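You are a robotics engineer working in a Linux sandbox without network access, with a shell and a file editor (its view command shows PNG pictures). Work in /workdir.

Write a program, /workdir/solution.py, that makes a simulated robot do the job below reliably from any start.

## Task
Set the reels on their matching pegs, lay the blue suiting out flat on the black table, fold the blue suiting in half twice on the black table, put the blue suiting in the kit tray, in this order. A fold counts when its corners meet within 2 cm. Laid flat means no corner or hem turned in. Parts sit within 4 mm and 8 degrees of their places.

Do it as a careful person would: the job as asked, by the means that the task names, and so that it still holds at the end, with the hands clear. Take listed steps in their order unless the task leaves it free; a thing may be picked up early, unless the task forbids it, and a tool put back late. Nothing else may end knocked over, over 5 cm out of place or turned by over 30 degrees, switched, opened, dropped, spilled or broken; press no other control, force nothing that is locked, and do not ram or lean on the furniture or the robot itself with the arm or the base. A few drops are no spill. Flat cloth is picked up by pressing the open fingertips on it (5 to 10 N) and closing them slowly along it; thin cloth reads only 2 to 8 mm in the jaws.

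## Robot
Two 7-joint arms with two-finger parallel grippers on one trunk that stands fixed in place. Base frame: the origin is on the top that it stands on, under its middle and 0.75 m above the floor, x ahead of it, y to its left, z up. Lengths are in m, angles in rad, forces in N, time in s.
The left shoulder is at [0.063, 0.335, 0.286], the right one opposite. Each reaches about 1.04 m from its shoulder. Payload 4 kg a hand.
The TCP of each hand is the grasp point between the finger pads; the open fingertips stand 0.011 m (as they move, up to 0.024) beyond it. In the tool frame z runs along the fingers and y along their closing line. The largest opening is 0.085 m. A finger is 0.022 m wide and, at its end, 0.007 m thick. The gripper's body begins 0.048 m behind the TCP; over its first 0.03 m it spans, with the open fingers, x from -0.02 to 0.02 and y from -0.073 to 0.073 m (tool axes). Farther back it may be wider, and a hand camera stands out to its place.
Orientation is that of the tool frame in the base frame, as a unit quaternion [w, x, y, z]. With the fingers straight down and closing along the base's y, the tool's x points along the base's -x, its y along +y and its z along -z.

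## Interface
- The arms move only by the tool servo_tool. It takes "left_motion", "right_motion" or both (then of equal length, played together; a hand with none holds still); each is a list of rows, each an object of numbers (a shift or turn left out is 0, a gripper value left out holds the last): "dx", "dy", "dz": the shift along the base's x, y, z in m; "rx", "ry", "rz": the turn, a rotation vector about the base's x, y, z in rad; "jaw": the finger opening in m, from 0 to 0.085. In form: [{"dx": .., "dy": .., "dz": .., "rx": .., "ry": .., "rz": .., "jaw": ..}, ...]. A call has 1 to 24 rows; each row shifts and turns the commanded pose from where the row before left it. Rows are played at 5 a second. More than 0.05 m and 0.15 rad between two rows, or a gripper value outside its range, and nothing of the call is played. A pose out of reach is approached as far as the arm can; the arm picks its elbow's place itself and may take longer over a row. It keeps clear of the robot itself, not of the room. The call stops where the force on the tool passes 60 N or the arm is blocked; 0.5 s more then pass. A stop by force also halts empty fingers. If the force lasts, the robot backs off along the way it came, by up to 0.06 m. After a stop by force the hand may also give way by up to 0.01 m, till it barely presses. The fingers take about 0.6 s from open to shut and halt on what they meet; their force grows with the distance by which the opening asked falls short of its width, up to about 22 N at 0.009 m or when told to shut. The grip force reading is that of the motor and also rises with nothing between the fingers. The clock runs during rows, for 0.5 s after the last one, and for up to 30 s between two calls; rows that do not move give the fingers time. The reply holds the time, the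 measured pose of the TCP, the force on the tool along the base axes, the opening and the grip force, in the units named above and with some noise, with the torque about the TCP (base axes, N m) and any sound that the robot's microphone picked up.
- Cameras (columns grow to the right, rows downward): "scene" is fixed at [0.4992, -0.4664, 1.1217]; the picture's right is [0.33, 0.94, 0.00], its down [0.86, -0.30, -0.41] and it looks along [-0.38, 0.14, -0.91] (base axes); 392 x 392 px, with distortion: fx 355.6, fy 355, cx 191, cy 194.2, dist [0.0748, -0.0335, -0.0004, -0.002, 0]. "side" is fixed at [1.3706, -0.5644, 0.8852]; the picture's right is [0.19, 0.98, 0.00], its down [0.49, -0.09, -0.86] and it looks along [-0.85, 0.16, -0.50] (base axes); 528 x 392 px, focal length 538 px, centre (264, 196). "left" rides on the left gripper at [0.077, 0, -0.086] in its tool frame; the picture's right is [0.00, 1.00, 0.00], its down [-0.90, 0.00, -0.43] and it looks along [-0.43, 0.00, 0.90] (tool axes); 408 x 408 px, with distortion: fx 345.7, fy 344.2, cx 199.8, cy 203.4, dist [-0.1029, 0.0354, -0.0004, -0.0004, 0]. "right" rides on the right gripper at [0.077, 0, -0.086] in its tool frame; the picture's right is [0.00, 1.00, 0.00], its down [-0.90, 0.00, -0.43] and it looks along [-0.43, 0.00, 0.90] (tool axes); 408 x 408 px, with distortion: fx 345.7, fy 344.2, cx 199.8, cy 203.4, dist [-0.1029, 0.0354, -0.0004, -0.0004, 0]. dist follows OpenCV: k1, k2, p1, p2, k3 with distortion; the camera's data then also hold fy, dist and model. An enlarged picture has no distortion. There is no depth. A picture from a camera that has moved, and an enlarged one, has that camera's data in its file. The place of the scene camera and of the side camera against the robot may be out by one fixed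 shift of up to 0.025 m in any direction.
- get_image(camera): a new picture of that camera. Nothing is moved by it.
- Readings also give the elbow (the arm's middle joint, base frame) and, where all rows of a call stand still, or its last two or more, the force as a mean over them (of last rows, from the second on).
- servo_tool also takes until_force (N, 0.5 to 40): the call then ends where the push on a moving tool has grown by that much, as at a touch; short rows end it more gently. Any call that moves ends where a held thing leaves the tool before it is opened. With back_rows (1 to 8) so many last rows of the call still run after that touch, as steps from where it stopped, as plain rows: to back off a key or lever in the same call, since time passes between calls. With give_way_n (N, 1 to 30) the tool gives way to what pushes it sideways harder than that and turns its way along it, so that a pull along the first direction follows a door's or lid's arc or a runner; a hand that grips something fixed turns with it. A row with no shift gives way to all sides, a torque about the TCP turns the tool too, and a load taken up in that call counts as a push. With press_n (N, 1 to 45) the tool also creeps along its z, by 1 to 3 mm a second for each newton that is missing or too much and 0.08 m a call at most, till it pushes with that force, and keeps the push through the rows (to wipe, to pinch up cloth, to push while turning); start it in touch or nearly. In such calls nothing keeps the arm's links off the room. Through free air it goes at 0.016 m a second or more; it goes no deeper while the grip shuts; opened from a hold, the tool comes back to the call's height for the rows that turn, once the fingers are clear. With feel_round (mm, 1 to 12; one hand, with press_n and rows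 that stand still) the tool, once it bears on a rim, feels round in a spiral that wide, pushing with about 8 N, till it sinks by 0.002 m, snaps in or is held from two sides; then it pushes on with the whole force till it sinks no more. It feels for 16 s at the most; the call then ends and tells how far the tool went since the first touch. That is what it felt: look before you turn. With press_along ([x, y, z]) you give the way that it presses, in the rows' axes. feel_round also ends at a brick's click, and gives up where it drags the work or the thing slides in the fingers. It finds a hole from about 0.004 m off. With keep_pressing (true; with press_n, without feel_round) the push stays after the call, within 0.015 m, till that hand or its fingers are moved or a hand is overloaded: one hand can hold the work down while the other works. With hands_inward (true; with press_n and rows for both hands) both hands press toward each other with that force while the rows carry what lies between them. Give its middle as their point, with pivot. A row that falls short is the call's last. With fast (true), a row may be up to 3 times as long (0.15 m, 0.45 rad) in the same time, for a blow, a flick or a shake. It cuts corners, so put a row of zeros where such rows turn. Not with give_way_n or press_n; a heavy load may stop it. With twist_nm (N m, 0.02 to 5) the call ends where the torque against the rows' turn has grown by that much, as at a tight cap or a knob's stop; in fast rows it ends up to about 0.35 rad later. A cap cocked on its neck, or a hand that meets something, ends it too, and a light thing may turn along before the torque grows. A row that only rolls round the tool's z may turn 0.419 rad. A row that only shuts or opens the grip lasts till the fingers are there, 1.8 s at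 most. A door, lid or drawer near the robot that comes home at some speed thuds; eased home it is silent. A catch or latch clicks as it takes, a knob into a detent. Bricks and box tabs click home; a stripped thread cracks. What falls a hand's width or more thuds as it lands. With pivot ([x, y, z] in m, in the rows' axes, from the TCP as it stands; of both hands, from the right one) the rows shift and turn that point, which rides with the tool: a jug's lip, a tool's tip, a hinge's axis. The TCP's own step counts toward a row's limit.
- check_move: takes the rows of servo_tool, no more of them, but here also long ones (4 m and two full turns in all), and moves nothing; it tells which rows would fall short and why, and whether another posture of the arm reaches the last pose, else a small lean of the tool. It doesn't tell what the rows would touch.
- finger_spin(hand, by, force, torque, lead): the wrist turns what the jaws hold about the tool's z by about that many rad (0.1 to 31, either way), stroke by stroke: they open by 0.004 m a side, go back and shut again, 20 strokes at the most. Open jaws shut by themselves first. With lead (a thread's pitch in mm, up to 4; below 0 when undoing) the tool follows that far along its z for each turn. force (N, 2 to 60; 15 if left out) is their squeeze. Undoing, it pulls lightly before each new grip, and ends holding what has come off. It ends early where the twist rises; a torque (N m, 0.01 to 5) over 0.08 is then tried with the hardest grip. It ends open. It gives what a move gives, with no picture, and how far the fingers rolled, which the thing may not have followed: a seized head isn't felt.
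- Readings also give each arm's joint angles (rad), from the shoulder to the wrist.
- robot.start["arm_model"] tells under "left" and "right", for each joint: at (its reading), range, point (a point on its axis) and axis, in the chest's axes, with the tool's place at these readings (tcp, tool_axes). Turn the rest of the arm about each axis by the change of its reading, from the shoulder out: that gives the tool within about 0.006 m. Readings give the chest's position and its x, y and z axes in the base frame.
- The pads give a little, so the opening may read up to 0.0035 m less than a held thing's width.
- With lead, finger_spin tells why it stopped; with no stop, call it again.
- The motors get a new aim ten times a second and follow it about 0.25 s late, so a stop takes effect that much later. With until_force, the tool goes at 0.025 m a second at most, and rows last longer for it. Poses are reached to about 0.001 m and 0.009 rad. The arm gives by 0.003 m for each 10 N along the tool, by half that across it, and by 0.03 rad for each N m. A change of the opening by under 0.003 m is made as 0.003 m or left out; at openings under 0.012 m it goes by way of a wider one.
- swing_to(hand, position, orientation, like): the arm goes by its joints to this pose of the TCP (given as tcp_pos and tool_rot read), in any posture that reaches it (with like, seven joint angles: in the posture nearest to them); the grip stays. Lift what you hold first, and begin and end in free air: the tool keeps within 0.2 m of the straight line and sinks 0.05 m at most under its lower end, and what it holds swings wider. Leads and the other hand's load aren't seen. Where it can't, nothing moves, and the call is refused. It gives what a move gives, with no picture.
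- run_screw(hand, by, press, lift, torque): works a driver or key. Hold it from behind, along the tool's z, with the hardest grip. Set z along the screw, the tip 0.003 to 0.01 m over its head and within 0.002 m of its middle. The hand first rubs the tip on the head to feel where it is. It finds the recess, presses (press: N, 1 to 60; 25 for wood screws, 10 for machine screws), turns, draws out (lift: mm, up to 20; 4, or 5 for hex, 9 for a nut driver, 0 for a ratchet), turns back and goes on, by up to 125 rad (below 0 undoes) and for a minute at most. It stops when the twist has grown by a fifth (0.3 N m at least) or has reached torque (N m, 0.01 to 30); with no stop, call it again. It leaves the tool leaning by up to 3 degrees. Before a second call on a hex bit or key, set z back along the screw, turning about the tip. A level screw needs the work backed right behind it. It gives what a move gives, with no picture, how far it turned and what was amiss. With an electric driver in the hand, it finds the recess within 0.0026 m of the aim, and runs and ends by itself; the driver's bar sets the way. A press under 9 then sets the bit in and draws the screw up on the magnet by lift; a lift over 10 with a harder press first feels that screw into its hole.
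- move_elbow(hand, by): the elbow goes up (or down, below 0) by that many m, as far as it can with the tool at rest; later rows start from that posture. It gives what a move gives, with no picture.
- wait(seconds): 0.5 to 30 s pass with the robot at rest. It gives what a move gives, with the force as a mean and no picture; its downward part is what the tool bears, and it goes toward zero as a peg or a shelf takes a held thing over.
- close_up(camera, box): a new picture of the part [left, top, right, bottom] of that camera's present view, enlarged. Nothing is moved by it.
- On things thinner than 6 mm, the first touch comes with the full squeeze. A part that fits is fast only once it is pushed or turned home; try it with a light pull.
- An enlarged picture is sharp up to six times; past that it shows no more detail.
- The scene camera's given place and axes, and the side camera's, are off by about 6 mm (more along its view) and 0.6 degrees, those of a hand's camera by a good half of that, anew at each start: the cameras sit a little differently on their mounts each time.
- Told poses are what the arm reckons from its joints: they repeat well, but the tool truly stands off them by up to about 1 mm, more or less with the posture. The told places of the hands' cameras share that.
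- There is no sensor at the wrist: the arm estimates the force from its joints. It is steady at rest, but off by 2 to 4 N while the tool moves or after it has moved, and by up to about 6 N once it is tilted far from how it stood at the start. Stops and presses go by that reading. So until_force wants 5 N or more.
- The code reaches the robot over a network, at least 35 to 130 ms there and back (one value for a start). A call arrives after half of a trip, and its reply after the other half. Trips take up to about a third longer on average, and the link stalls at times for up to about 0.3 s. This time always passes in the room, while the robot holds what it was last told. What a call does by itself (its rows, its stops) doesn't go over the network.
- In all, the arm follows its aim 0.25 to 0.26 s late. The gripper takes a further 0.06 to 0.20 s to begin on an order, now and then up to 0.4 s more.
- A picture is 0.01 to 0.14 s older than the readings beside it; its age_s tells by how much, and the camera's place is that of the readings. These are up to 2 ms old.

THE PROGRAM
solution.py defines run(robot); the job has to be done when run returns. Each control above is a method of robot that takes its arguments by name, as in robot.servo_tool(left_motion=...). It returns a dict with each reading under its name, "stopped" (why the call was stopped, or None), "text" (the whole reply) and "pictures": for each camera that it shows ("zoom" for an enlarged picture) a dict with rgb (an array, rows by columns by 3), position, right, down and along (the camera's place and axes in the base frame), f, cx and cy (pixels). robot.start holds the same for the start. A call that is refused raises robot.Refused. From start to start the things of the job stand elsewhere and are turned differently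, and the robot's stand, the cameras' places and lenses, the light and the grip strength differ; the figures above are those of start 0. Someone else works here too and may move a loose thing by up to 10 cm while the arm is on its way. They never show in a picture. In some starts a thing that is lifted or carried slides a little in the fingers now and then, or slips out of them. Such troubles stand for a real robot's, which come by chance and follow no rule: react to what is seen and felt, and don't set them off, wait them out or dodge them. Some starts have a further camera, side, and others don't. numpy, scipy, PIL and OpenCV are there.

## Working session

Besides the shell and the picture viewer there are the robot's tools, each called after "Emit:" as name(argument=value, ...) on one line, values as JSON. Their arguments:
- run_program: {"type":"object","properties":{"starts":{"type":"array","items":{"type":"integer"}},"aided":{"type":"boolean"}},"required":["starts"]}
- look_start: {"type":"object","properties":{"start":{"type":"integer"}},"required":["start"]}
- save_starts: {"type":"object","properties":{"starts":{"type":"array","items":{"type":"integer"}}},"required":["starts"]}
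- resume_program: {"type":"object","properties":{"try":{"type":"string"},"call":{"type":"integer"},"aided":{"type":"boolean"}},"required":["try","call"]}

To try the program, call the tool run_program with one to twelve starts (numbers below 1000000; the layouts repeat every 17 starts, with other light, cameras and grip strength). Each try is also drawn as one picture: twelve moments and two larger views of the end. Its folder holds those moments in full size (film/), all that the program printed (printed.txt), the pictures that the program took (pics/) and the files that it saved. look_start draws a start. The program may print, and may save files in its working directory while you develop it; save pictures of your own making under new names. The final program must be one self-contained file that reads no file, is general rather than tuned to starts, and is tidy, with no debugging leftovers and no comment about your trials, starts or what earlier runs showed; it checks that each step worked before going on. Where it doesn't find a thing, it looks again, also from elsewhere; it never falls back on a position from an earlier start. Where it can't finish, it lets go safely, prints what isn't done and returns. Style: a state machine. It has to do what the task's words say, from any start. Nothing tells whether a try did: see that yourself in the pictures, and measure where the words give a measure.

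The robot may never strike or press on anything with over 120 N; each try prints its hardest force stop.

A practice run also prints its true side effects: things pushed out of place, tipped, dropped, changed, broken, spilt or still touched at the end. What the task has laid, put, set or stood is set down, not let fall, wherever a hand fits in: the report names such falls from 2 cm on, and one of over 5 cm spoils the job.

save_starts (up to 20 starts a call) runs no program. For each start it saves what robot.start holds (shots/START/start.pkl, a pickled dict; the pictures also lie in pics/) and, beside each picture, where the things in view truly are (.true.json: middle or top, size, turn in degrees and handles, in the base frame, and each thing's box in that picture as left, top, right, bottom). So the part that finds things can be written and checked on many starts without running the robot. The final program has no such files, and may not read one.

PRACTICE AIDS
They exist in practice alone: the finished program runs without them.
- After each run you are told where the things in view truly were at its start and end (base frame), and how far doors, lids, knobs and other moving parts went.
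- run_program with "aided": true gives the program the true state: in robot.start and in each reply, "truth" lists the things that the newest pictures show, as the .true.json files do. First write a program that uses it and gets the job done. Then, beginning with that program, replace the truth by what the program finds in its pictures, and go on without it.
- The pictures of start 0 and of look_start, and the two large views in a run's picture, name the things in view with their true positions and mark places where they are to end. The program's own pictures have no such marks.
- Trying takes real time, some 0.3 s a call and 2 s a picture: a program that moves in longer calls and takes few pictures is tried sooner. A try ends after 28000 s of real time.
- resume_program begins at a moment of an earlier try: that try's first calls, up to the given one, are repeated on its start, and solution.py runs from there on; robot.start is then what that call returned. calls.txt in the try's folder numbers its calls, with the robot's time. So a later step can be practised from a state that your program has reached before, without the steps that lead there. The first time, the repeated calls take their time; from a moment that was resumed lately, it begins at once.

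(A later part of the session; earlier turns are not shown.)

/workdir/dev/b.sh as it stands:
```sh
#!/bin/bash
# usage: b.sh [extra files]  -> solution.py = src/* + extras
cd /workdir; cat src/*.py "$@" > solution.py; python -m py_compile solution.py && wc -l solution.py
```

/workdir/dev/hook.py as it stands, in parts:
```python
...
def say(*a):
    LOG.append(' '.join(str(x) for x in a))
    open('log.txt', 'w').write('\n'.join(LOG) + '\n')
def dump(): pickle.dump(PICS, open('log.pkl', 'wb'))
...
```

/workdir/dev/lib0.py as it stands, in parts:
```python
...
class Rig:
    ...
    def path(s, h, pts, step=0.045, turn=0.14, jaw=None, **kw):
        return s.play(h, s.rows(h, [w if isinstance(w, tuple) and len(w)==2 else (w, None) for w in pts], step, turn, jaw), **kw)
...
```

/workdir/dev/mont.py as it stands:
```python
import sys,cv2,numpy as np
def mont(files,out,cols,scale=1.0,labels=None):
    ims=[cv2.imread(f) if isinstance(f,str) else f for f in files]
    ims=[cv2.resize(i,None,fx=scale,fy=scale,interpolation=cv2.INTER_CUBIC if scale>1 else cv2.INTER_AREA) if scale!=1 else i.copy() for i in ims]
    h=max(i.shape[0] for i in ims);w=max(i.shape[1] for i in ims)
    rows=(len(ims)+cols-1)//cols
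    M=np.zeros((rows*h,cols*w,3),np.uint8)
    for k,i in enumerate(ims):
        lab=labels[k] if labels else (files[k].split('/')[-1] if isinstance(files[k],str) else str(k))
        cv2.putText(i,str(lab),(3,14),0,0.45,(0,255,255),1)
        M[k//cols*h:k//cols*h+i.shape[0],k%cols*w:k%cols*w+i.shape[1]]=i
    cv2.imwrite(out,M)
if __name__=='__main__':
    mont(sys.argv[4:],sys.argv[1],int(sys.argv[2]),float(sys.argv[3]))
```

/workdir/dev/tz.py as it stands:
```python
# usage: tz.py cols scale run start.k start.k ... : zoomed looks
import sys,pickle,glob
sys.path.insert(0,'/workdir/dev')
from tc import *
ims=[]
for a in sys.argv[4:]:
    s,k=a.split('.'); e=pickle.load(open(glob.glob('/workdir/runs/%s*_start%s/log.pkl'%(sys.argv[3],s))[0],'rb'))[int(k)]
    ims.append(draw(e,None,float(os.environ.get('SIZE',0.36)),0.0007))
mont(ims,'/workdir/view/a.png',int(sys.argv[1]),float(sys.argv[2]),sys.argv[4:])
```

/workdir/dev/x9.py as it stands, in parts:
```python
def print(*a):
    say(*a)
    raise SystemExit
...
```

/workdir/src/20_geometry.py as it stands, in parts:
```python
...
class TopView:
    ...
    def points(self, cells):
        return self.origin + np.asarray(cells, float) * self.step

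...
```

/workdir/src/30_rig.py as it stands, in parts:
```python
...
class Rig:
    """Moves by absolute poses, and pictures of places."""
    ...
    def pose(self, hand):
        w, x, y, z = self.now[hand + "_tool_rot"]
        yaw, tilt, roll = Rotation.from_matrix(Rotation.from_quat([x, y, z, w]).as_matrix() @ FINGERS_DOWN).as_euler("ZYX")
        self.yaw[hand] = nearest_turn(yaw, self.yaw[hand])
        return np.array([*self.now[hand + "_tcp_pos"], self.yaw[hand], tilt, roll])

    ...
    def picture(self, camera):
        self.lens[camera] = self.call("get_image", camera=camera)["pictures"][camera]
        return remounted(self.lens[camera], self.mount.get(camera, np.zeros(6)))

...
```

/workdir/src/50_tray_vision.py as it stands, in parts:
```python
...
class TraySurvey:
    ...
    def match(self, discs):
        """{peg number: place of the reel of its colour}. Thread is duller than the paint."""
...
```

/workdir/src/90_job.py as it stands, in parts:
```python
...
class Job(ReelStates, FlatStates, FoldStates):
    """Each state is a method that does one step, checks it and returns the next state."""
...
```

View /workdir/view/a.png

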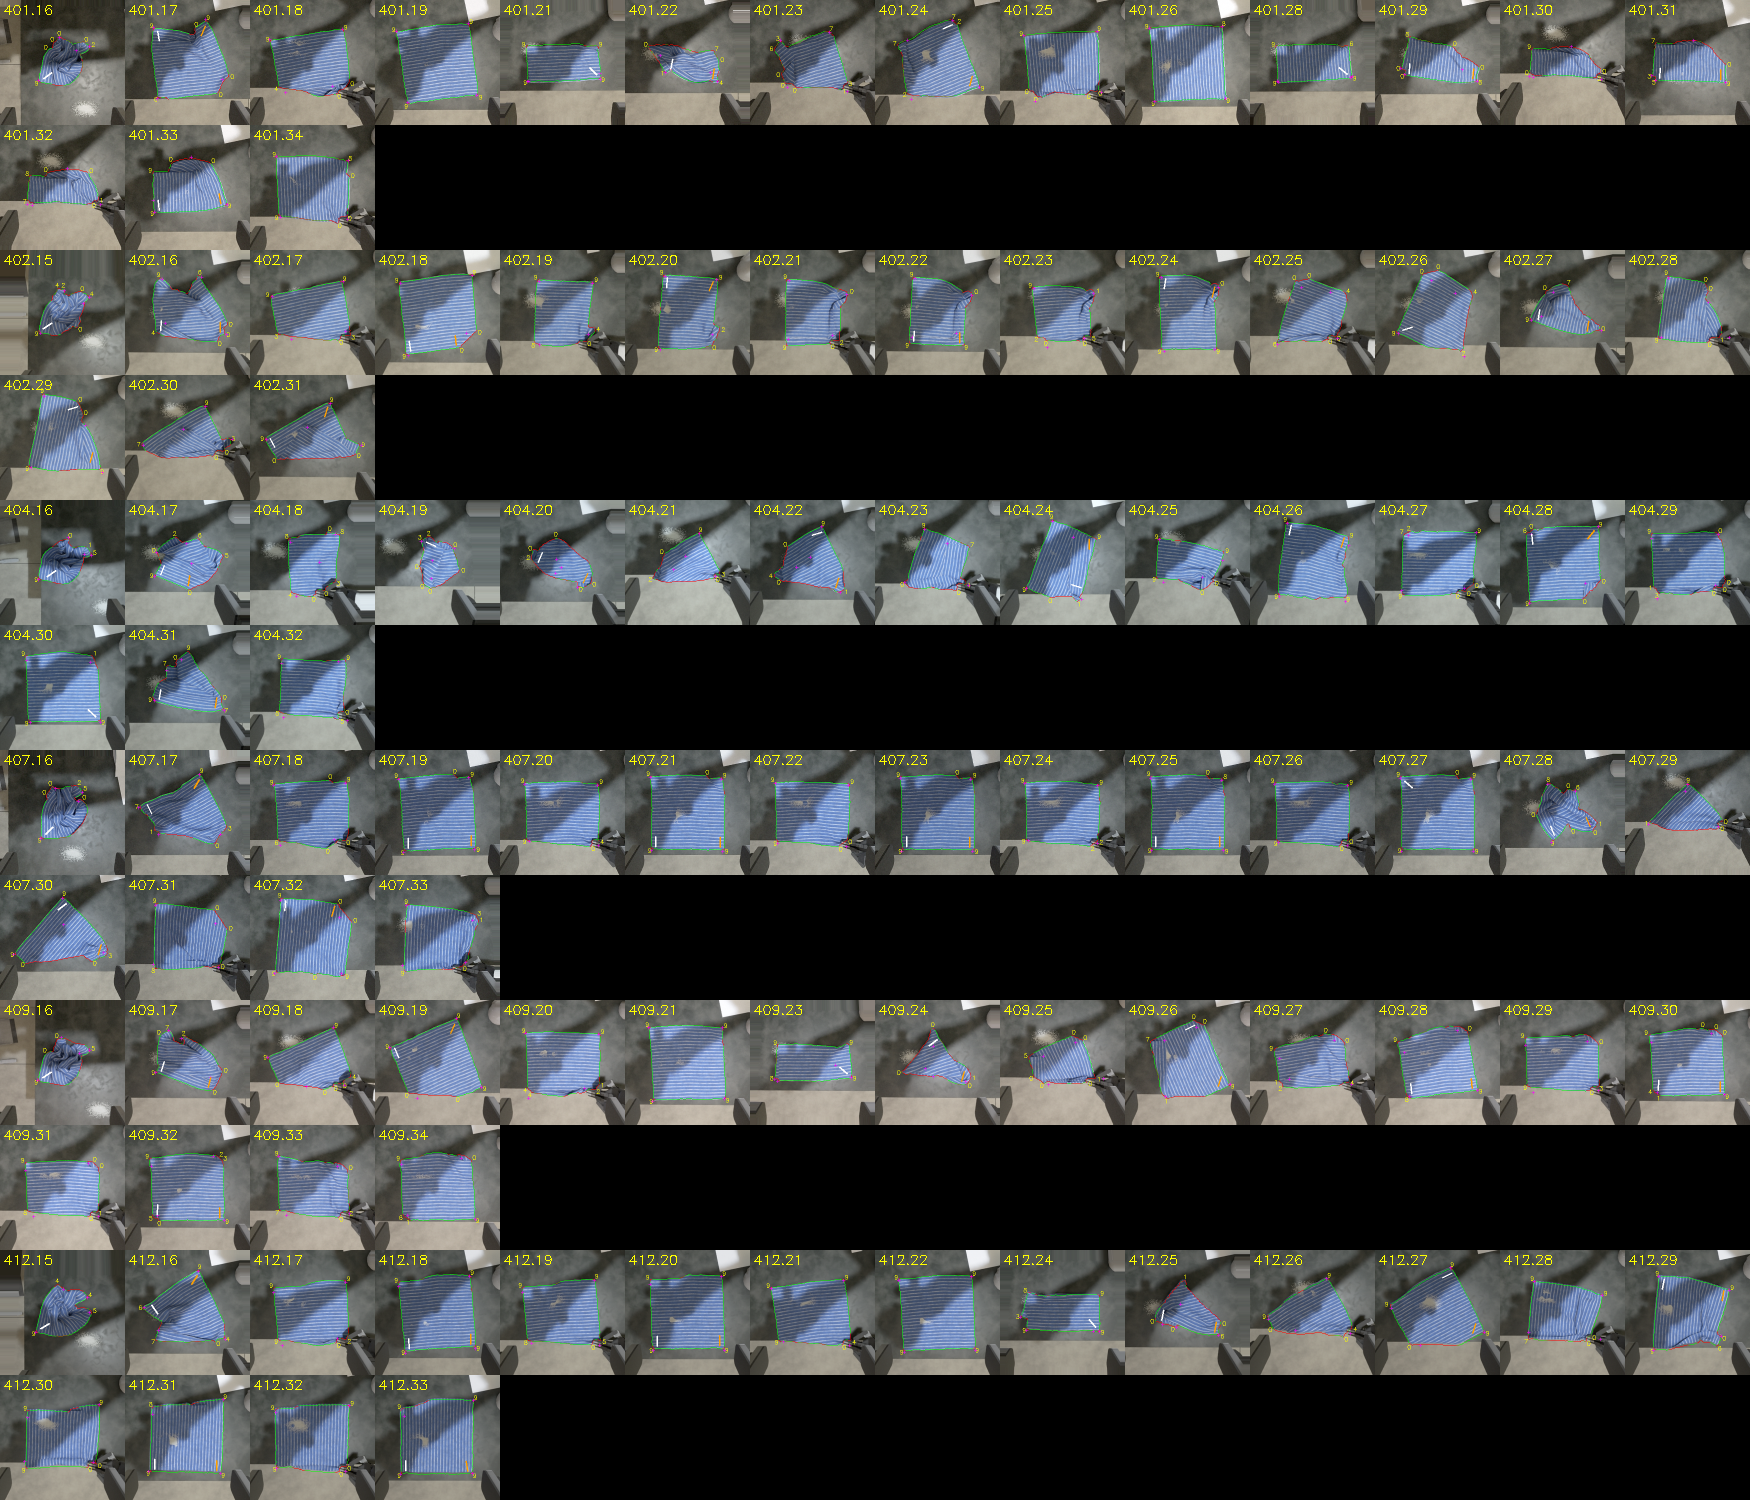

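```bash
cd /workdir; for s in 401 403 405 406 408 409 410 411 412; do echo "== $s"; grep -E "^fold|T (flat|pinched|hang|laid|carried|tray|strip|packet)|  strip|  packet|^stow|missed|  way|  tray|in tray" runs/039_start$s/log.txt | sed -E 's/T (flat|hang|laid|strip|packet|tray|carried) \[\[.*\]\] open ([0-9.]+) top ([0-9.]+) (R|rel|seen)/\1 \3 \4/; s/, /,/g' | cut -c1-130; done
```

```text
== 401
   flat 0.014 seen-true [[2,-4],[2,0],[-3,3],[1,-1]]
fold 96.7 -6.0 31.0 [0.0017,0.0017] 188.2
   T pinched [[86,-762,5],[336,-718,11],[303,-432,0],[52,-471,0]] open 0.88 top 0.025 
   hang 0.182 R [21,2,1] L [15,7,-6]
   laid 0.022 R [-3,5,5] L [23,0,-1]
   strip 0.026 R [-2,5,6] L [24,-1,0]
  strip [0.143,0.291,0.134,0.286] [0.01,0.005,0.014] 0.47
   flat 0.009 seen-true [[-1,0],[-1,1],[4,2],[2,-3]]
fold 91.4 0.0 31.0 [0.002,0.0017] 351.6
   T pinched [[88,-757,0],[347,-738,2],[324,-442,0],[79,-463,0]] open 0.86 top 0.025 
   hang 0.181 R [12,5,-5] L [92,2,11]
   laid 0.027 R [3,4,0] L [-3,4,0]
   strip 0.025 R [4,6,0] L [-3,5,2]
  strip [0.146,0.301,0.129,0.291] [0.01,0.003,0.009] 0.478
== 403
  missed ['left']
   flat 0.012 seen-true [[1,-5],[1,0],[2,3],[-3,1]]
fold 85.9 0.0 31.0 [0.0015,0.0015] 533.5
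   T pinched [[51,-762,11],[301,-792,2],[320,-507,4],[69,-470,0]] open 0.87 top 0.026 
   hang 0.181 R [26,-6,-4] L [20,-15,5]
   laid 0.024 R [5,-4,1] L [-6,-14,3]
== 405
  missed ['right']
   flat 0.009 seen-true [[1,-7],[1,-3],[2,4],[-2,0]]
fold 90.4 0.0 31.0 [0.0021,0.0017] 191.1
   T pinched [[87,-756,0],[345,-764,0],[346,-474,0],[89,-461,0]] open 0.88 top 0.027 
   hang 0.18 R [23,-1,2] L [45,-60,-8]
   laid 0.023 R [1,-3,1] L [1,-57,3]
   strip 0.017 R [1,-3,1] L [0,-57,3]
  strip [0.147,0.305,0.139,0.297] [0.005,0.003,0.005] 0.503
   strip 0.017 R [-3,-1,1] L [-57,-3,2]
  strip [0.304,0.138,0.294,0.149] [0.004,0.003,0.004] 0.504
fold 92.7 0.0 31.0 [0.0021,0.0021] 239.9
   T pinched [[102,-605,0],[98,-606,1],[314,-605,2],[371,-600,0]] open 0.43 top 0.032 
   hang 0.185 rel [[-11,5,0],[-7,-19,17],[5,-22,14],[13,37,-31]] max 76
   laid 0.027 rel [[-6,3,6],[-21,-23,6],[-7,-21,6],[33,42,-19]] max 88
   T packet [[364,-539,0],[348,-565,0],[363,-565,0],[401,-499,-31]] open 0.28 top 0.026 
  packet [0.166,0.171,0.172,0.139] [0.031,0.003,0.005] 0.277 t 258.6
== 406
   flat 0.01 seen-true [[4,-2],[2,-5],[7,4],[-2,2]]
fold 91.8 0.0 31.0 [0.0014,0.0014] 248.6
   T pinched [[78,-755,0],[340,-751,0],[319,-459,10],[74,-462,0]] open 0.87 top 0.026 
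   hang 0.179 R [6,-1,3] L [61,-25,10]
   laid 0.024 R [0,-2,1] L [-12,-4,-4]
   strip 0.016 R [1,-2,1] L [-11,-4,-4]
  strip [0.149,0.303,0.144,0.293] [0.004,0.003,0.001] 0.496
   strip 0.015 R [-2,0,1] L [-4,10,-4]
  strip [0.302,0.146,0.29,0.149] [0.004,0.005,0.002] 0.493
fold 92.7 0.0 31.0 [0.0032,0.0022] 298.4
   T pinched [[97,-618,0],[96,-619,1],[348,-600,9],[354,-610,6]] open 0.44 top 0.03 
   hang 0.181 rel [[-5,5,-7],[-21,-4,4],[21,5,3],[6,-5,1]] max 42
   laid 0.025 rel [[8,9,-4],[-6,-8,-4],[-4,3,7],[2,-3,1]] max 22
   packet 0.019 rel [[8,8,-4],[-6,-8,-4],[-4,2,7],[2,-2,1]] max 22
  packet [0.155,0.153,0.148,0.145] [0.01,0.004,0.011] 0.256 t 315.8
stow [0.0025] 336.1
   T pinched [[387,-557,0],[372,-574,0],[369,-562,12],[380,-568,6]] open 0.24 top 0.03 rel [[10,8,-4],[-5,-9,-4],[-8,3,8],[3,-3,2]
   hang 0.208 rel [[-9,9,-13],[-18,-15,1],[35,5,17],[-8,1,-6]] max 58
  tray [0.214,-0.042] [0.225,-0.095]
  way [-0.985,-0.174] 0.0
   carried 0.157 rel [[-9,7,-13],[-17,-17,1],[31,10,17],[-6,0,-6]] max 57
   laid 0.039 rel [[9,10,-5],[0,-12,-4],[-15,1,8],[7,1,2]] max 28
   tray 0.039 rel [[9,10,-5],[-1,-12,-4],[-15,1,8],[6,1,2]] max 28
   packet 0.039 rel [[9,10,-5],[-1,-12,-4],[-15,1,8],[6,1,2]] max 28
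  packet [0.158,0.193,0.154,0.138] [0.045,0.016,0.023] 0.262 t 361.8
  in tray [[0.046,-0.091],[0.065,0.065],[-0.128,0.07],[-0.092,-0.08]]
== 408
   flat 0.008 seen-true [[3,0],[0,0],[-1,0],[1,-1]]
fold 95.0 -6.0 31.0 [0.002,0.002] 201.4
   T pinched [[80,-757,0],[318,-745,0],[303,-454,0],[49,-465,0]] open 0.85 top 0.03 
   hang 0.184 R [27,-19,-14] L [12,3,1]
   laid 0.027 R [37,-30,0] L [-1,4,0]
   strip 0.032 R [37,-30,-1] L [-1,4,0]
  strip [0.129,0.292,0.146,0.289] [0.007,0.008,0.015] 0.476
== 409
   flat 0.01 seen-true [[1,0],[-3,0],[2,2],[1,-1]]
fold 90.5 0.0 31.0 [0.0016,0.0016] 235.0
   T pinched [[87,-764,3],[347,-746,0],[323,-452,4],[86,-472,1]] open 0.86 top 0.026 
   hang 0.179 R [21,10,-3] L [54,22,9]
   laid 0.023 R [9,14,0] L [45,63,4]
   strip 0.018 R [9,13,0] L [49,62,3]
  strip [0.144,0.306,0.139,0.285] [0.01,0.014,0.006] 0.478
== 410
   flat 0.011 seen-true [[1,-1],[1,-6],[-1,-1],[-3,1]]
fold 90.9 0.0 31.0 [0.002,0.0015] 242.6
   T pinched [[93,-754,0],[348,-755,0],[344,-462,0],[95,-459,8]] open 0.87 top 0.025 
   hang 0.179 R [2,2,4] L [58,-35,-2]
   laid 0.023 R [-3,-2,1] L [0,-18,1]
   strip 0.017 R [-3,-2,1] L [1,-17,1]
  strip [0.144,0.301,0.14,0.29] [0.006,0.003,0.003] 0.488
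   strip 0.017 R [-2,3,1] L [-16,-3,1]
  strip [0.299,0.14,0.287,0.145] [0.006,0.005,0.004] 0.484
fold 93.7 0.0 31.0 [0.0075,0.0015] 291.9
   T pinched [[107,-623,0],[108,-622,1],[342,-618,1],[357,-614,0]] open 0.44 top 0.028 
   hang 0.181 R [38,-110,63] L [-39,-113,52]
   laid 0.036 R [-16,-126,7] L [-43,-202,31]
   T packet [[336,-469,0],[321,-594,7],[352,-582,0],[396,-382,-37]] open 0.33 top 0.033 
  packet [0.123,0.23,0.2,0.146] [0.018,0.006,0.067] 0.315 t 309.0
== 411
   flat 0.008 seen-true [[0,-4],[-1,0],[0,0],[-3,4]]
fold 92.8 0.0 31.0 [0.002,0.0015] 285.5
   T pinched [[91,-761,0],[346,-753,0],[333,-458,0],[80,-468,7]] open 0.88 top 0.025 
   hang 0.18 R [16,-3,2] L [20,-28,9]
   laid 0.023 R [0,-2,1] L [-9,-6,2]
   strip 0.019 R [0,-2,1] L [-10,-5,3]
  strip [0.146,0.301,0.141,0.292] [0.007,0.002,0.004] 0.497
   strip 0.018 R [-3,0,1] L [-6,9,3]
  strip [0.299,0.141,0.29,0.148] [0.006,0.004,0.003] 0.491
fold 94.6 0.0 31.0 [0.0024,0.0033] 331.8
   T pinched [[95,-605,0],[92,-606,1],[349,-596,3],[354,-606,0]] open 0.44 top 0.028 
   hang 0.186 rel [[-4,7,-2],[-4,-1,1],[10,-1,4],[-2,-6,-2]] max 18
   laid 0.028 rel [[2,10,0],[-4,4,-1],[-1,-8,1],[3,-6,-1]] max 18
   packet 0.019 rel [[2,10,0],[-4,4,0],[-1,-8,0],[2,-6,0]] max 18
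  packet [0.151,0.164,0.152,0.145] [0.018,0.002,0.009] 0.263 t 349.5
== 412
   flat 0.008 seen-true [[2,-1],[-2,-2],[1,0],[1,0]]
fold 92.0 0.0 31.0 [0.0015,0.0019] 276.4
   T pinched [[89,-763,0],[329,-739,0],[320,-445,0],[60,-470,0]] open 0.87 top 0.026 
   hang 0.18 R [-13,22,-40] L [18,25,-2]
   laid 0.033 R [52,25,-1] L [1,26,-1]
   strip 0.032 R [52,25,-1] L [1,26,-1]
  strip [0.137,0.293,0.147,0.29] [0.012,0.02,0.014] 0.49
```

```bash
cd /workdir; cat > dev/points.py <<'E'
# usage: points.py run pattern : call numbers of the looks that precede lines matching pattern
import sys,glob,pickle,re
for r in sorted(glob.glob('/workdir/runs/%s*'%sys.argv[1])):
    L=pickle.load(open(r+'/log.pkl','rb')); calls=[l.split() for l in open(r+'/calls.txt')]
    k=None; out=[]
    for l in open(r+'/log.txt'):
        if l.startswith('look'): k=int(l.split()[1])
        if re.search(sys.argv[2],l): n=L[k]['n']; out.append((k,n,calls[n-1][1],calls[n-1][3]))
    if out: print(r.split('/')[-1],out)
E
python dev/points.py 039 FLAT; python dev/points.py 037 FLAT; SIZE=0.36 python dev/tz.py 3 1.0 039 405.19 405.21 409.23 411.26 411.27 406.25
```

```text
039_start401 [(19, 98, '168.8', 'close_up'), (26, 166, '331.5', 'close_up')]
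039_start403 [(31, 245, '514.5', 'close_up')]
039_start405 [(19, 100, '171.5', 'close_up')]
039_start406 [(20, 119, '228.6', 'close_up')]
039_start408 [(19, 100, '181.8', 'close_up')]
039_start409 [(21, 117, '214.4', 'close_up')]
039_start410 [(20, 120, '222.0', 'close_up')]
039_start411 [(22, 139, '266.6', 'close_up')]
039_start412 [(22, 135, '256.9', 'close_up')]
037_start301 [(5, 53, '129.6', 'close_up')]
037_start305 [(4, 36, '85.7', 'close_up')]
037_start306 [(4, 35, '85.5', 'close_up')]
037_start308 [(7, 76, '179.8', 'close_up')]
037_start309 [(7, 73, '169.7', 'close_up')]
037_start311 [(11, 113, '265.9', 'close_up')]
```

View /workdir/view/a.png

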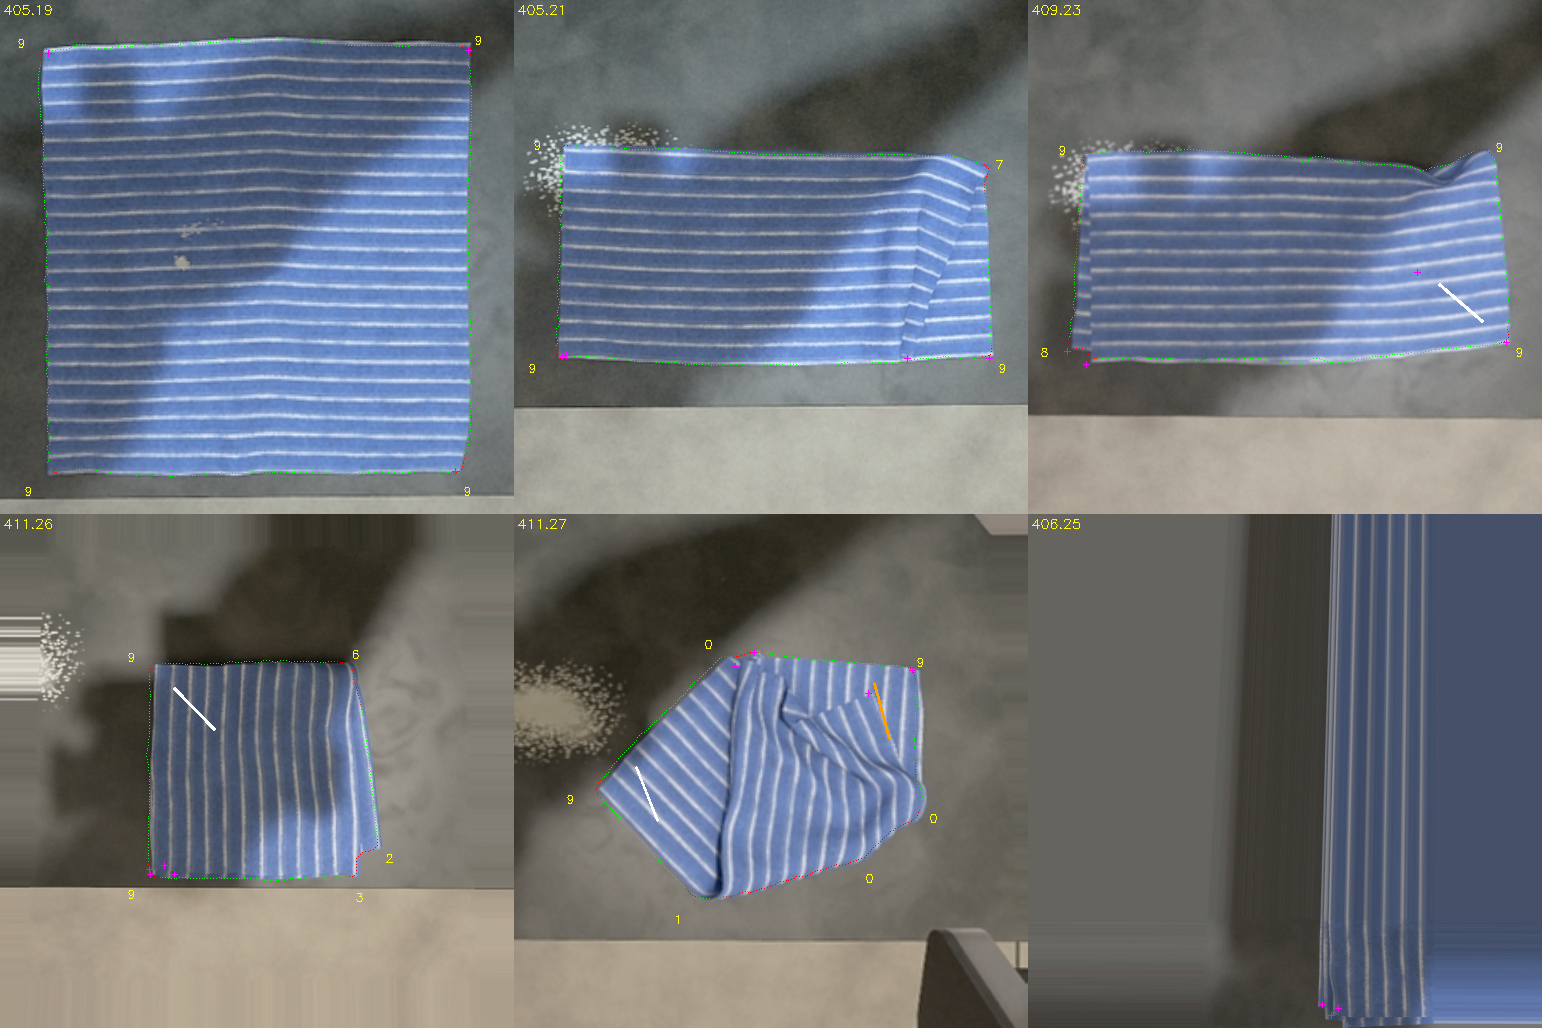

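```bash
cd /workdir
cat > dev/x10.py <<'E'
def print(*a):
    say(*a)
    raise SystemExit
def fold_way(self, y, yaw, tilt, farther):
    stations = [(-0.01, 0.19), (0.045, 0.18), (0.045, 0.035), (-0.136 - farther, 0.033)]
    return [pose((self.table.front + x, y), z, yaw, tilt) for x, z in stations]
Job.fold_way = fold_way
def run(robot):
    job = Job(robot); job.fallback = job.judge_spread; job.cloth_at = np.array([0.21, -0.61])
    def stop(self): raise SystemExit
    Job.turn_strip = Job.unfold = Job.spread = Job.pull_open = stop
    mv = Rig.move
    def move(self, ways, *a, **k):
        r = mv(self, ways, *a, **k)
        if len(ways) == 2 and self.pose('right')[2] > 0.18:
            self.picture('left'); self.picture('right'); self.picture('scene')
        return r
    Rig.move = move
    try: job.run()
    except SystemExit: pass
    finally:
        say(dict(job.visits), job.rig.now['time'])
        dump()
E
dev/b.sh dev/hook.py dev/x10.py
```

```text
1358 solution.py
```

Emit:
resume_program(try="039_start405", call=100, aided=true)

```text
start 405: the program ran to its end; ended at 210 s after 21 calls; force stops 0; side effects: none; picture: runs/040_start405/film.png
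truly, at the start (base frame, m): kit tray middle [0.193, -0.047, 0.02], turned 8.0 degrees; cream thread reel middle [0.252, -0.109, 0.031], turned 8.0 degrees; teal thread reel middle [0.147, -0.116, 0.031], turned 8.0 degrees; orange thread reel middle [0.149, -0.033, 0.031], turned 8.0 degrees; purple thread reel middle [0.247, -0.027, 0.031], turned 8.0 degrees; blue suiting middle [0.05, -0.819, 0.014], its own corners [[-0.032, -0.841, 0.003], [-0.03, -0.749, 0.012], [-0.005, -0.76, 0.01], [0.165, -0.864, 0.001]], 28% lying open; black table top [-0.057, -0.129, 0.0], turned 90.0 degrees; kit tray top [0.197, -0.077, 0.005], turned 8.0 degrees
truly, at the end (base frame, m): kit tray middle [0.193, -0.047, 0.02], turned 8.0 degrees; cream thread reel middle [0.096, 0.053, 0.031], turned 8.0 degrees; teal thread reel middle [0.15, 0.059, 0.031], turned 9.0 degrees; orange thread reel middle [0.205, 0.067, 0.031], turned 10.0 degrees; purple thread reel middle [0.259, 0.076, 0.031], turned 9.0 degrees; blue suiting middle [0.277, -0.557, 0.001], its own corners [[0.338, -0.712, 0.001], [0.342, -0.701, 0.0], [0.341, -0.406, 0.0], [0.346, -0.42, 0.001]], 50% lying open; black table top [-0.057, -0.129, 0.0], turned 90.0 degrees; kit tray top [0.197, -0.077, 0.005], turned 8.0 degrees
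```

Emit:
resume_program(try="039_start409", call=117, aided=true)

```text
start 409: the program ran to its end; ended at 255 s after 21 calls; force stops 0; side effects: none; picture: runs/041_start409/film.png
truly, at the start (base frame, m): kit tray middle [0.199, -0.074, 0.02], turned 3.0 degrees; cream thread reel middle [0.252, -0.142, 0.031], turned 3.0 degrees; teal thread reel middle [0.147, -0.139, 0.031], turned 3.0 degrees; orange thread reel middle [0.156, -0.056, 0.031], turned 3.0 degrees; purple thread reel middle [0.254, -0.06, 0.031], turned 3.0 degrees; blue suiting middle [0.022, -0.807, 0.014], its own corners [[-0.07, -0.821, 0.0], [-0.019, -0.708, 0.0], [-0.008, -0.748, 0.003], [0.101, -0.916, 0.0]], 28% lying open; black table top [-0.057, -0.129, 0.0], turned 90.0 degrees; kit tray top [0.2, -0.105, 0.005], turned 3.0 degrees
truly, at the end (base frame, m): kit tray middle [0.199, -0.073, 0.02], turned 3.0 degrees; cream thread reel middle [0.112, 0.035, 0.031], turned 3.0 degrees; teal thread reel middle [0.168, 0.038, 0.031], turned 3.0 degrees; orange thread reel middle [0.221, 0.04, 0.031], turned 3.0 degrees; purple thread reel middle [0.276, 0.043, 0.031], turned 3.0 degrees; blue suiting middle [0.274, -0.559, 0.001], its own corners [[0.34, -0.709, 0.0], [0.341, -0.706, 0.0], [0.338, -0.411, 0.005], [0.341, -0.416, 0.0]], 51% lying open; black table top [-0.057, -0.129, 0.0], turned 90.0 degrees; kit tray top [0.201, -0.104, 0.005], turned 3.0 degrees
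```

```bash
cd /workdir; for d in runs/04*; do echo $d $(stat -c %y $d/printed.txt | cut -c12-19); cat $d/log.txt | cut -c1-220; done
```

```text
runs/040_start405 15:52:15
look 1 open 0.97 top 0.009 [[363, -758, 0], [70, -760, 0], [68, -466, 0], [363, -475, 0]]
  quad [0.3, 0.293, 0.302, 0.302] [0.006, 0.004, 0.004] area 1.018 margin 0.01
  FLAT
  untwist right [-0.41, -0.22, 0.87, 1.67, -0.11, 1.5, 1.2] [-1.19, -0.12, 0.29, 1.66, -0.26, 1.54, 1.39]
   T flat [[70, -760, 0], [363, -758, 0], [363, -475, 0], [68, -466, 0]] open 0.97 top 0.009 seen-true [[1, -6], [0, -4], [1, 5], [-4, 0]]
fold 90.6 0.0 31.0 [0.0017, 0.0021] 193.2
   T pinched [[87, -755, 0], [334, -768, 0], [346, -475, 0], [87, -460, 0]] open 0.86 top 0.028 
   T hang [[358, -702, 35], [366, -712, 42], [357, -425, 45], [348, -406, 35]] open 0.11 top 0.182 R [8, -10, 7] L [9, -19, 10]
   T laid [[342, -701, 0], [338, -713, 1], [345, -419, 1], [340, -405, 0]] open 0.47 top 0.025 R [-4, -12, 1] L [5, -14, 1]
look 6 open 0.5 top 0.015 [[338, -712, 1], [342, -701, 0], [341, -406, 0], [346, -420, 1]]
   T strip [[342, -701, 0], [338, -712, 1], [346, -420, 1], [341, -406, 0]] open 0.5 top 0.015 R [-4, -11, 1] L [5, -14, 1]
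  strip [0.143, 0.312, 0.142, 0.297] [0.011, 0.004, 0.002] 0.505
{'judge_spread': 1, 'fold_square': 1, 'judge_strip': 1, 'stop': 1} 209.7
runs/041_start409 16:00:18
look 1 open 0.98 top 0.01 [[69, -762, 4], [362, -746, 0], [352, -460, 5], [69, -469, 1]]
  quad [0.294, 0.288, 0.295, 0.293] [0.009, 0.003, 0.019] area 0.969 margin 0.013
  FLAT
  untwist right [-0.14, -0.35, 0.97, 1.69, 0.03, 1.49, 1.02] [-1.19, -0.13, 0.29, 1.67, -0.26, 1.54, 1.4]
   T flat [[69, -762, 4], [362, -746, 0], [352, -460, 5], [69, -469, 1]] open 0.98 top 0.01 seen-true [[1, 0], [-4, 0], [1, 2], [0, -1]]
fold 90.5 0.0 31.0 [0.0016, 0.0016] 236.9
   T pinched [[86, -763, 3], [345, -753, 0], [338, -458, 4], [83, -470, 1]] open 0.89 top 0.025 
   T hang [[349, -710, 37], [367, -705, 34], [372, -418, 31], [336, -423, 35]] open 0.09 top 0.18 R [18, 5, -3] L [36, 5, -4]
   T laid [[339, -709, 0], [341, -706, 0], [338, -411, 4], [341, -416, 0]] open 0.48 top 0.023 R [2, 3, 0] L [-3, 5, 4]
look 6 open 0.51 top 0.01 [[340, -709, 0], [341, -706, 0], [338, -411, 5], [341, -416, 0]]
   T strip [[340, -709, 0], [341, -706, 0], [338, -411, 5], [341, -416, 0]] open 0.51 top 0.01 R [1, 3, 0] L [-3, 5, 5]
  strip [0.143, 0.299, 0.146, 0.289] [0.009, 0.003, 0.003] 0.486
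{'judge_spread': 1, 'fold_square': 1, 'judge_strip': 1, 'stop': 1} 254.8
```

```bash
cd /workdir; python - <<'E'
import pickle,sys,numpy as np
sys.path.insert(0,'dev')
from mont import mont
ims=[];lab=[]
for r in ('040_start405','041_start409'):
    L=pickle.load(open(f'runs/{r}/log.pkl','rb'))
    for k in (3,4,5):
        ims.append(np.ascontiguousarray(L[k]['pic']['rgb'][...,::-1])); lab.append(r[-3:]+L[k]['cam'])
mont(ims,'view/a.png',3,1.0,lab)
E
```

```text
(no output)
```

View /workdir/view/a.png

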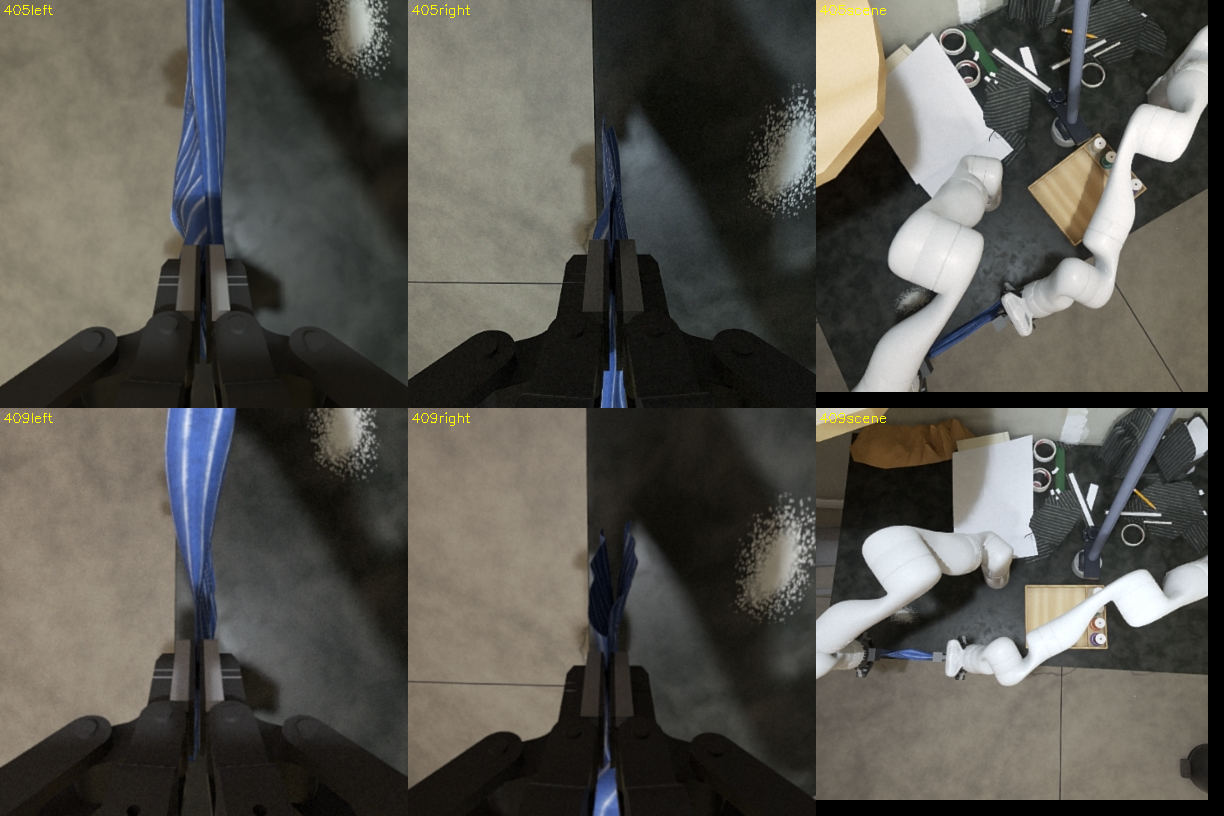

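```bash
cd /workdir; for s in 407 412 403 404; do grep -A1 -E "^look" runs/039_start$s/log.txt | grep -B1 quad | grep -v '^--' | paste - - | awk -v s=$s '$4>0.9{print s, $0}' | sed -E 's/\[\[.*\]\]//' | cut -c1-150; done; SIZE=0.36 python dev/tz.py 4 0.8 039 407.19 407.21 407.25 407.27 412.18 412.20 412.33 403.23 403.26 404.30 402.18 403.29
```

```text
407 look 19 open 0.97 top 0.011 	  quad [0.291, 0.289, 0.304, 0.293] [0.023, 0.005, 0.004] area 0.969 margin 0.013
407 look 21 open 0.98 top 0.011 	  quad [0.293, 0.291, 0.299, 0.293] [0.016, 0.005, 0.001] area 0.974 margin 0.014
407 look 23 open 0.96 top 0.011 	  quad [0.291, 0.291, 0.302, 0.292] [0.018, 0.005, 0.003] area 0.973 margin 0.015
407 look 25 open 0.97 top 0.011 	  quad [0.292, 0.292, 0.302, 0.292] [0.021, 0.006, 0.006] area 0.972 margin 0.016
407 look 27 open 0.98 top 0.011 	  quad [0.294, 0.291, 0.299, 0.291] [0.017, 0.006, 0.001] area 0.97 margin 0.017
407 look 32 open 0.93 top 0.015 	  quad [0.295, 0.277, 0.287, 0.293] [0.048, 0.005, 0.003] area 0.92 margin -0.032
412 look 18 open 0.95 top 0.014 	  quad [0.273, 0.286, 0.301, 0.289] [0.016, 0.007, 0.009] area 0.935 margin 0.024
412 look 20 open 0.96 top 0.014 	  quad [0.274, 0.291, 0.295, 0.29] [0.007, 0.009, 0.005] area 0.945 margin 0.035
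412 look 22 open 0.98 top 0.008 	  quad [0.287, 0.287, 0.296, 0.293] [0.01, 0.004, 0.0] area 0.963 margin 0.028
412 look 31 open 0.91 top 0.015 	  quad [0.257, 0.287, 0.296, 0.289] [0.007, 0.002, 0.027] area 0.901 margin 0.03
412 look 33 open 0.96 top 0.014 	  quad [0.301, 0.286, 0.295, 0.29] [0.04, 0.002, 0.002] area 0.943 margin 0.025
403 look 22 open 0.92 top 0.015 	  quad [0.275, 0.291, 0.292, 0.298] [0.045, 0.003, 0.003] area 0.927 margin -0.004
403 look 26 open 0.97 top 0.007 	  quad [0.278, 0.292, 0.301, 0.297] [0.025, 0.007, 0.02] area 0.963 margin -0.024
403 look 29 open 0.95 top 0.013 	  quad [0.293, 0.292, 0.295, 0.293] [0.043, 0.004, 0.007] area 0.958 margin -0.001
403 look 31 open 0.98 top 0.012 	  quad [0.295, 0.292, 0.295, 0.297] [0.01, 0.004, 0.009] area 0.986 margin 0.032
404 look 28 open 0.94 top 0.014 	  quad [0.295, 0.284, 0.288, 0.293] [0.045, 0.003, 0.002] area 0.923 margin 0.016
404 look 30 open 0.91 top 0.017 	  quad [0.274, 0.289, 0.271, 0.288] [0.022, 0.006, 0.016] area 0.885 margin 0.005
```

View /workdir/view/a.png

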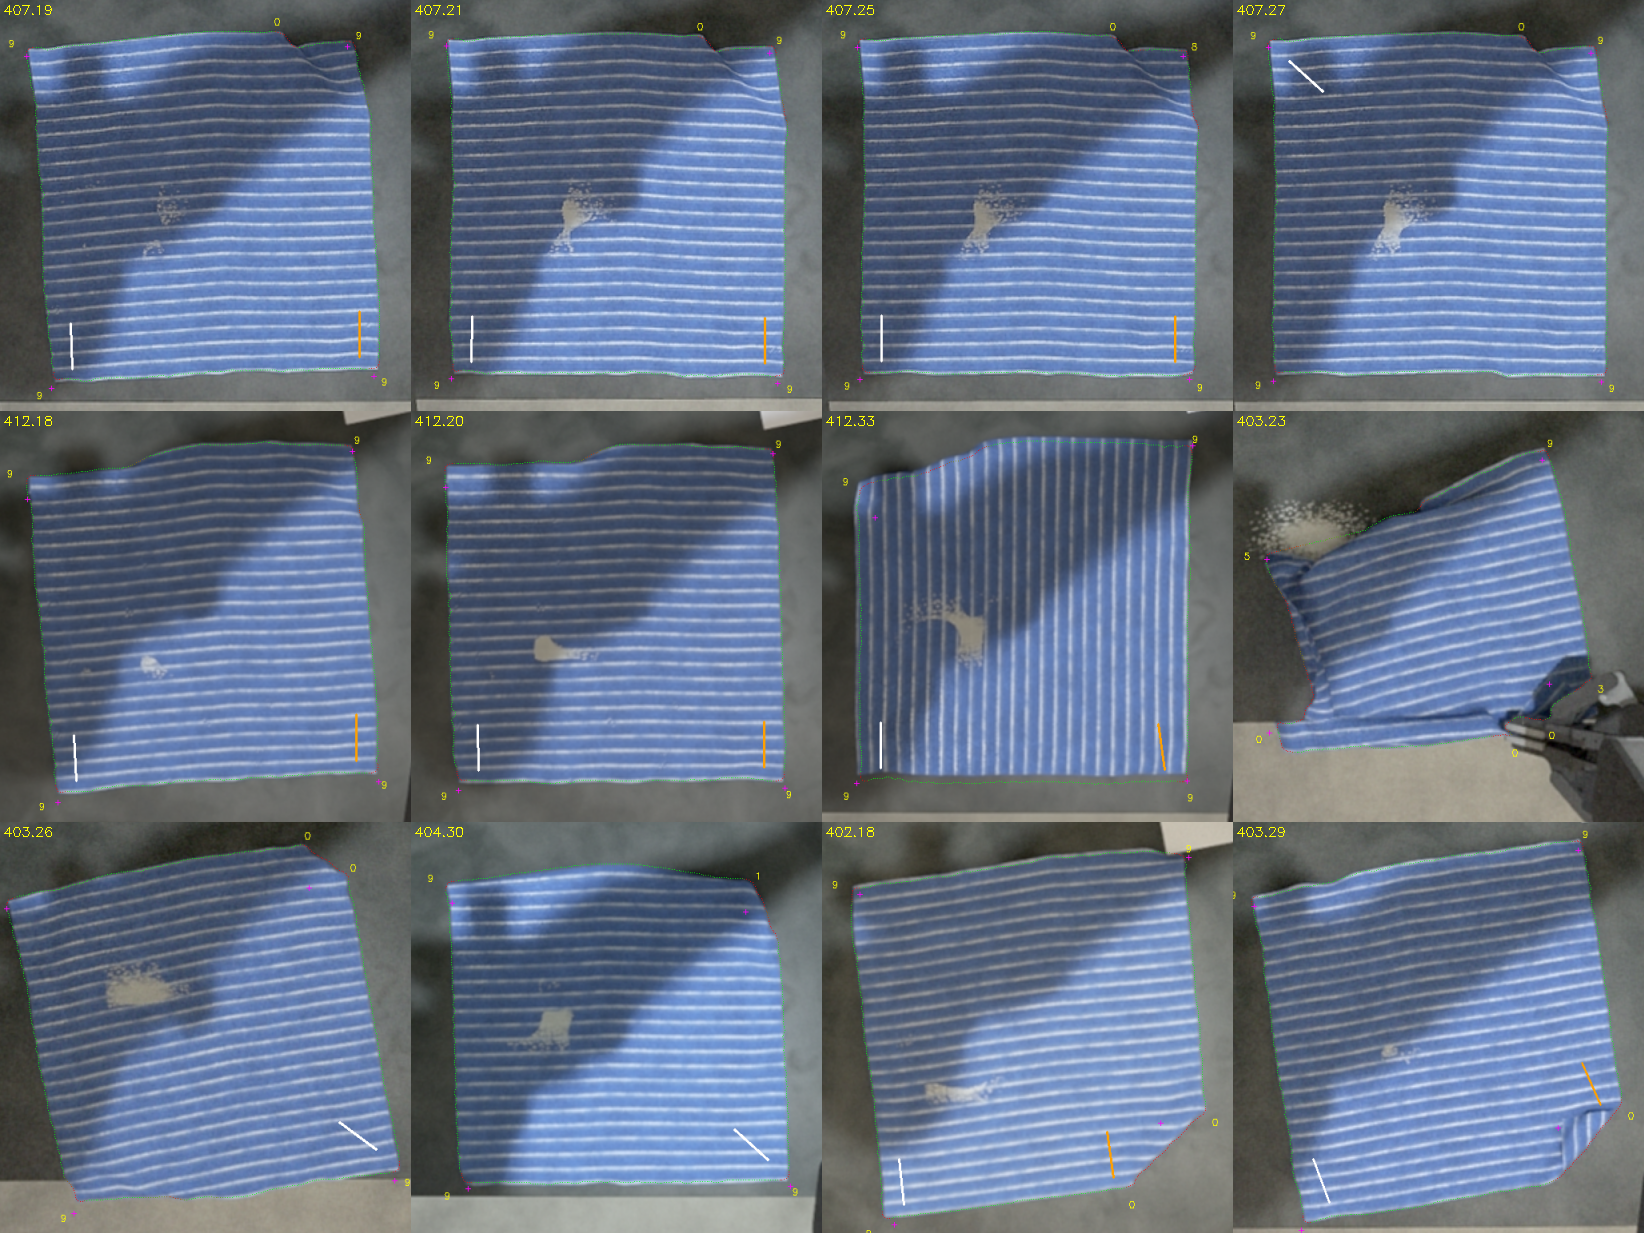

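```bash
cd /workdir; for f in runs/039_start{401,403,405,406,408,409,410,411,412} runs/037_start{301,305,306,308,309,311} runs/04[01]*; do python - $f <<'E'
import sys,re,ast,numpy as np
F=None
for l in open(sys.argv[1]+'/log.txt'):
    m=re.match(r'\s+T (\w+) (\[\[.*?\]\])',l)
    if l.startswith('fold'): g=re.search(r'\[.*\]',l).group(0)
    if not m: continue
    C=np.array(ast.literal_eval(m.group(2)))
    if m.group(1)=='flat': F=C; P=H=None
    elif F is not None and m.group(1)=='pinched': P=C
    elif F is not None and m.group(1)=='hang':
        print(sys.argv[1][-8:],'len R %d L %d'%(np.linalg.norm(F[1]-F[0]),np.linalg.norm(F[2]-F[3])),'in R',(P-F)[0,0],(P-F)[1,0],'L',(P-F)[3,0],(P-F)[2,0],'hang z',C[:,2].tolist(),g); F=None
E
done
```

```text
start401 len R 288 L 289 in R 19 -16 L 17 -20 hang z [36, 37, 34, 40] [0.0017, 0.0017]
start401 len R 294 L 288 in R 19 -16 L 18 -25 hang z [37, 32, 57, 46] [0.002, 0.0017]
start403 len R 285 L 287 in R 19 -15 L 15 -18 hang z [40, 36, 38, 33] [0.0015, 0.0015]
start405 len R 293 L 295 in R 17 -18 L 21 -17 hang z [33, 35, 39, 47] [0.0021, 0.0017]
start406 len R 297 L 290 in R 20 -15 L 21 -24 hang z [31, 34, 46, 36] [0.0014, 0.0014]
start408 len R 288 L 290 in R 23 -26 L 17 -19 hang z [59, 45, 32, 31] [0.002, 0.002]
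start409 len R 293 L 283 in R 18 -15 L 17 -29 hang z [35, 32, 52, 43] [0.0016, 0.0016]
start410 len R 288 L 292 in R 16 -17 L 22 -21 hang z [34, 38, 38, 40] [0.002, 0.0015]
start411 len R 295 L 292 in R 20 -20 L 21 -18 hang z [34, 36, 44, 35] [0.002, 0.0015]
start412 len R 289 L 293 in R 32 -17 L 16 -17 hang z [78, 38, 30, 32] [0.0015, 0.0019]
start301 len R 292 L 289 in R 37 -13 L 13 -34 hang z [79, 31, 47, 34] [0.0017, 0.0017]
start305 len R 289 L 293 in R 17 -16 L 19 -20 hang z [33, 33, 33, 32] [0.002, 0.0017]
start306 len R 289 L 292 in R 34 -28 L 22 -16 hang z [59, 49, 36, 36] [0.002, 0.0017]
start308 len R 291 L 293 in R 19 -15 L 15 -15 hang z [39, 33, 35, 33] [0.0016, 0.002]
start309 len R 293 L 290 in R 18 -17 L 15 -12 hang z [39, 40, 33, 35] [0.002, 0.002]
start311 len R 292 L 292 in R 20 -31 L 17 -16 hang z [35, 44, 42, 40] [0.0017, 0.0017]
start405 len R 293 L 295 in R 17 -29 L 19 -17 hang z [35, 42, 45, 35] [0.0017, 0.0021]
start409 len R 293 L 283 in R 17 -17 L 14 -14 hang z [37, 34, 31, 35] [0.0016, 0.0016]
```

```bash
cd /workdir; python - <<'E'
import pickle,sys,numpy as np,cv2
sys.path.insert(0,'dev')
from mont import mont
ims=[];lab=[]
L=pickle.load(open(f'runs/039_start406/log.pkl','rb'))
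for k in range(len(L)-7,len(L)):
    im=cv2.resize(np.ascontiguousarray(L[k]['pic']['rgb'][...,::-1]),(408,408)); ims.append((255*(im/255.)**0.8).astype(np.uint8)); lab.append('%d %s'%(k,L[k]['tag']))
mont(ims,'view/a.png',4,1.0,lab)
print([L[k]['pic']['rgb'].shape for k in range(len(L)-7,len(L))])
E
```

```text
[(408, 408, 3), (408, 408, 3), (408, 408, 3), (408, 408, 3), (408, 408, 3), (408, 408, 3), (408, 408, 3)]
```

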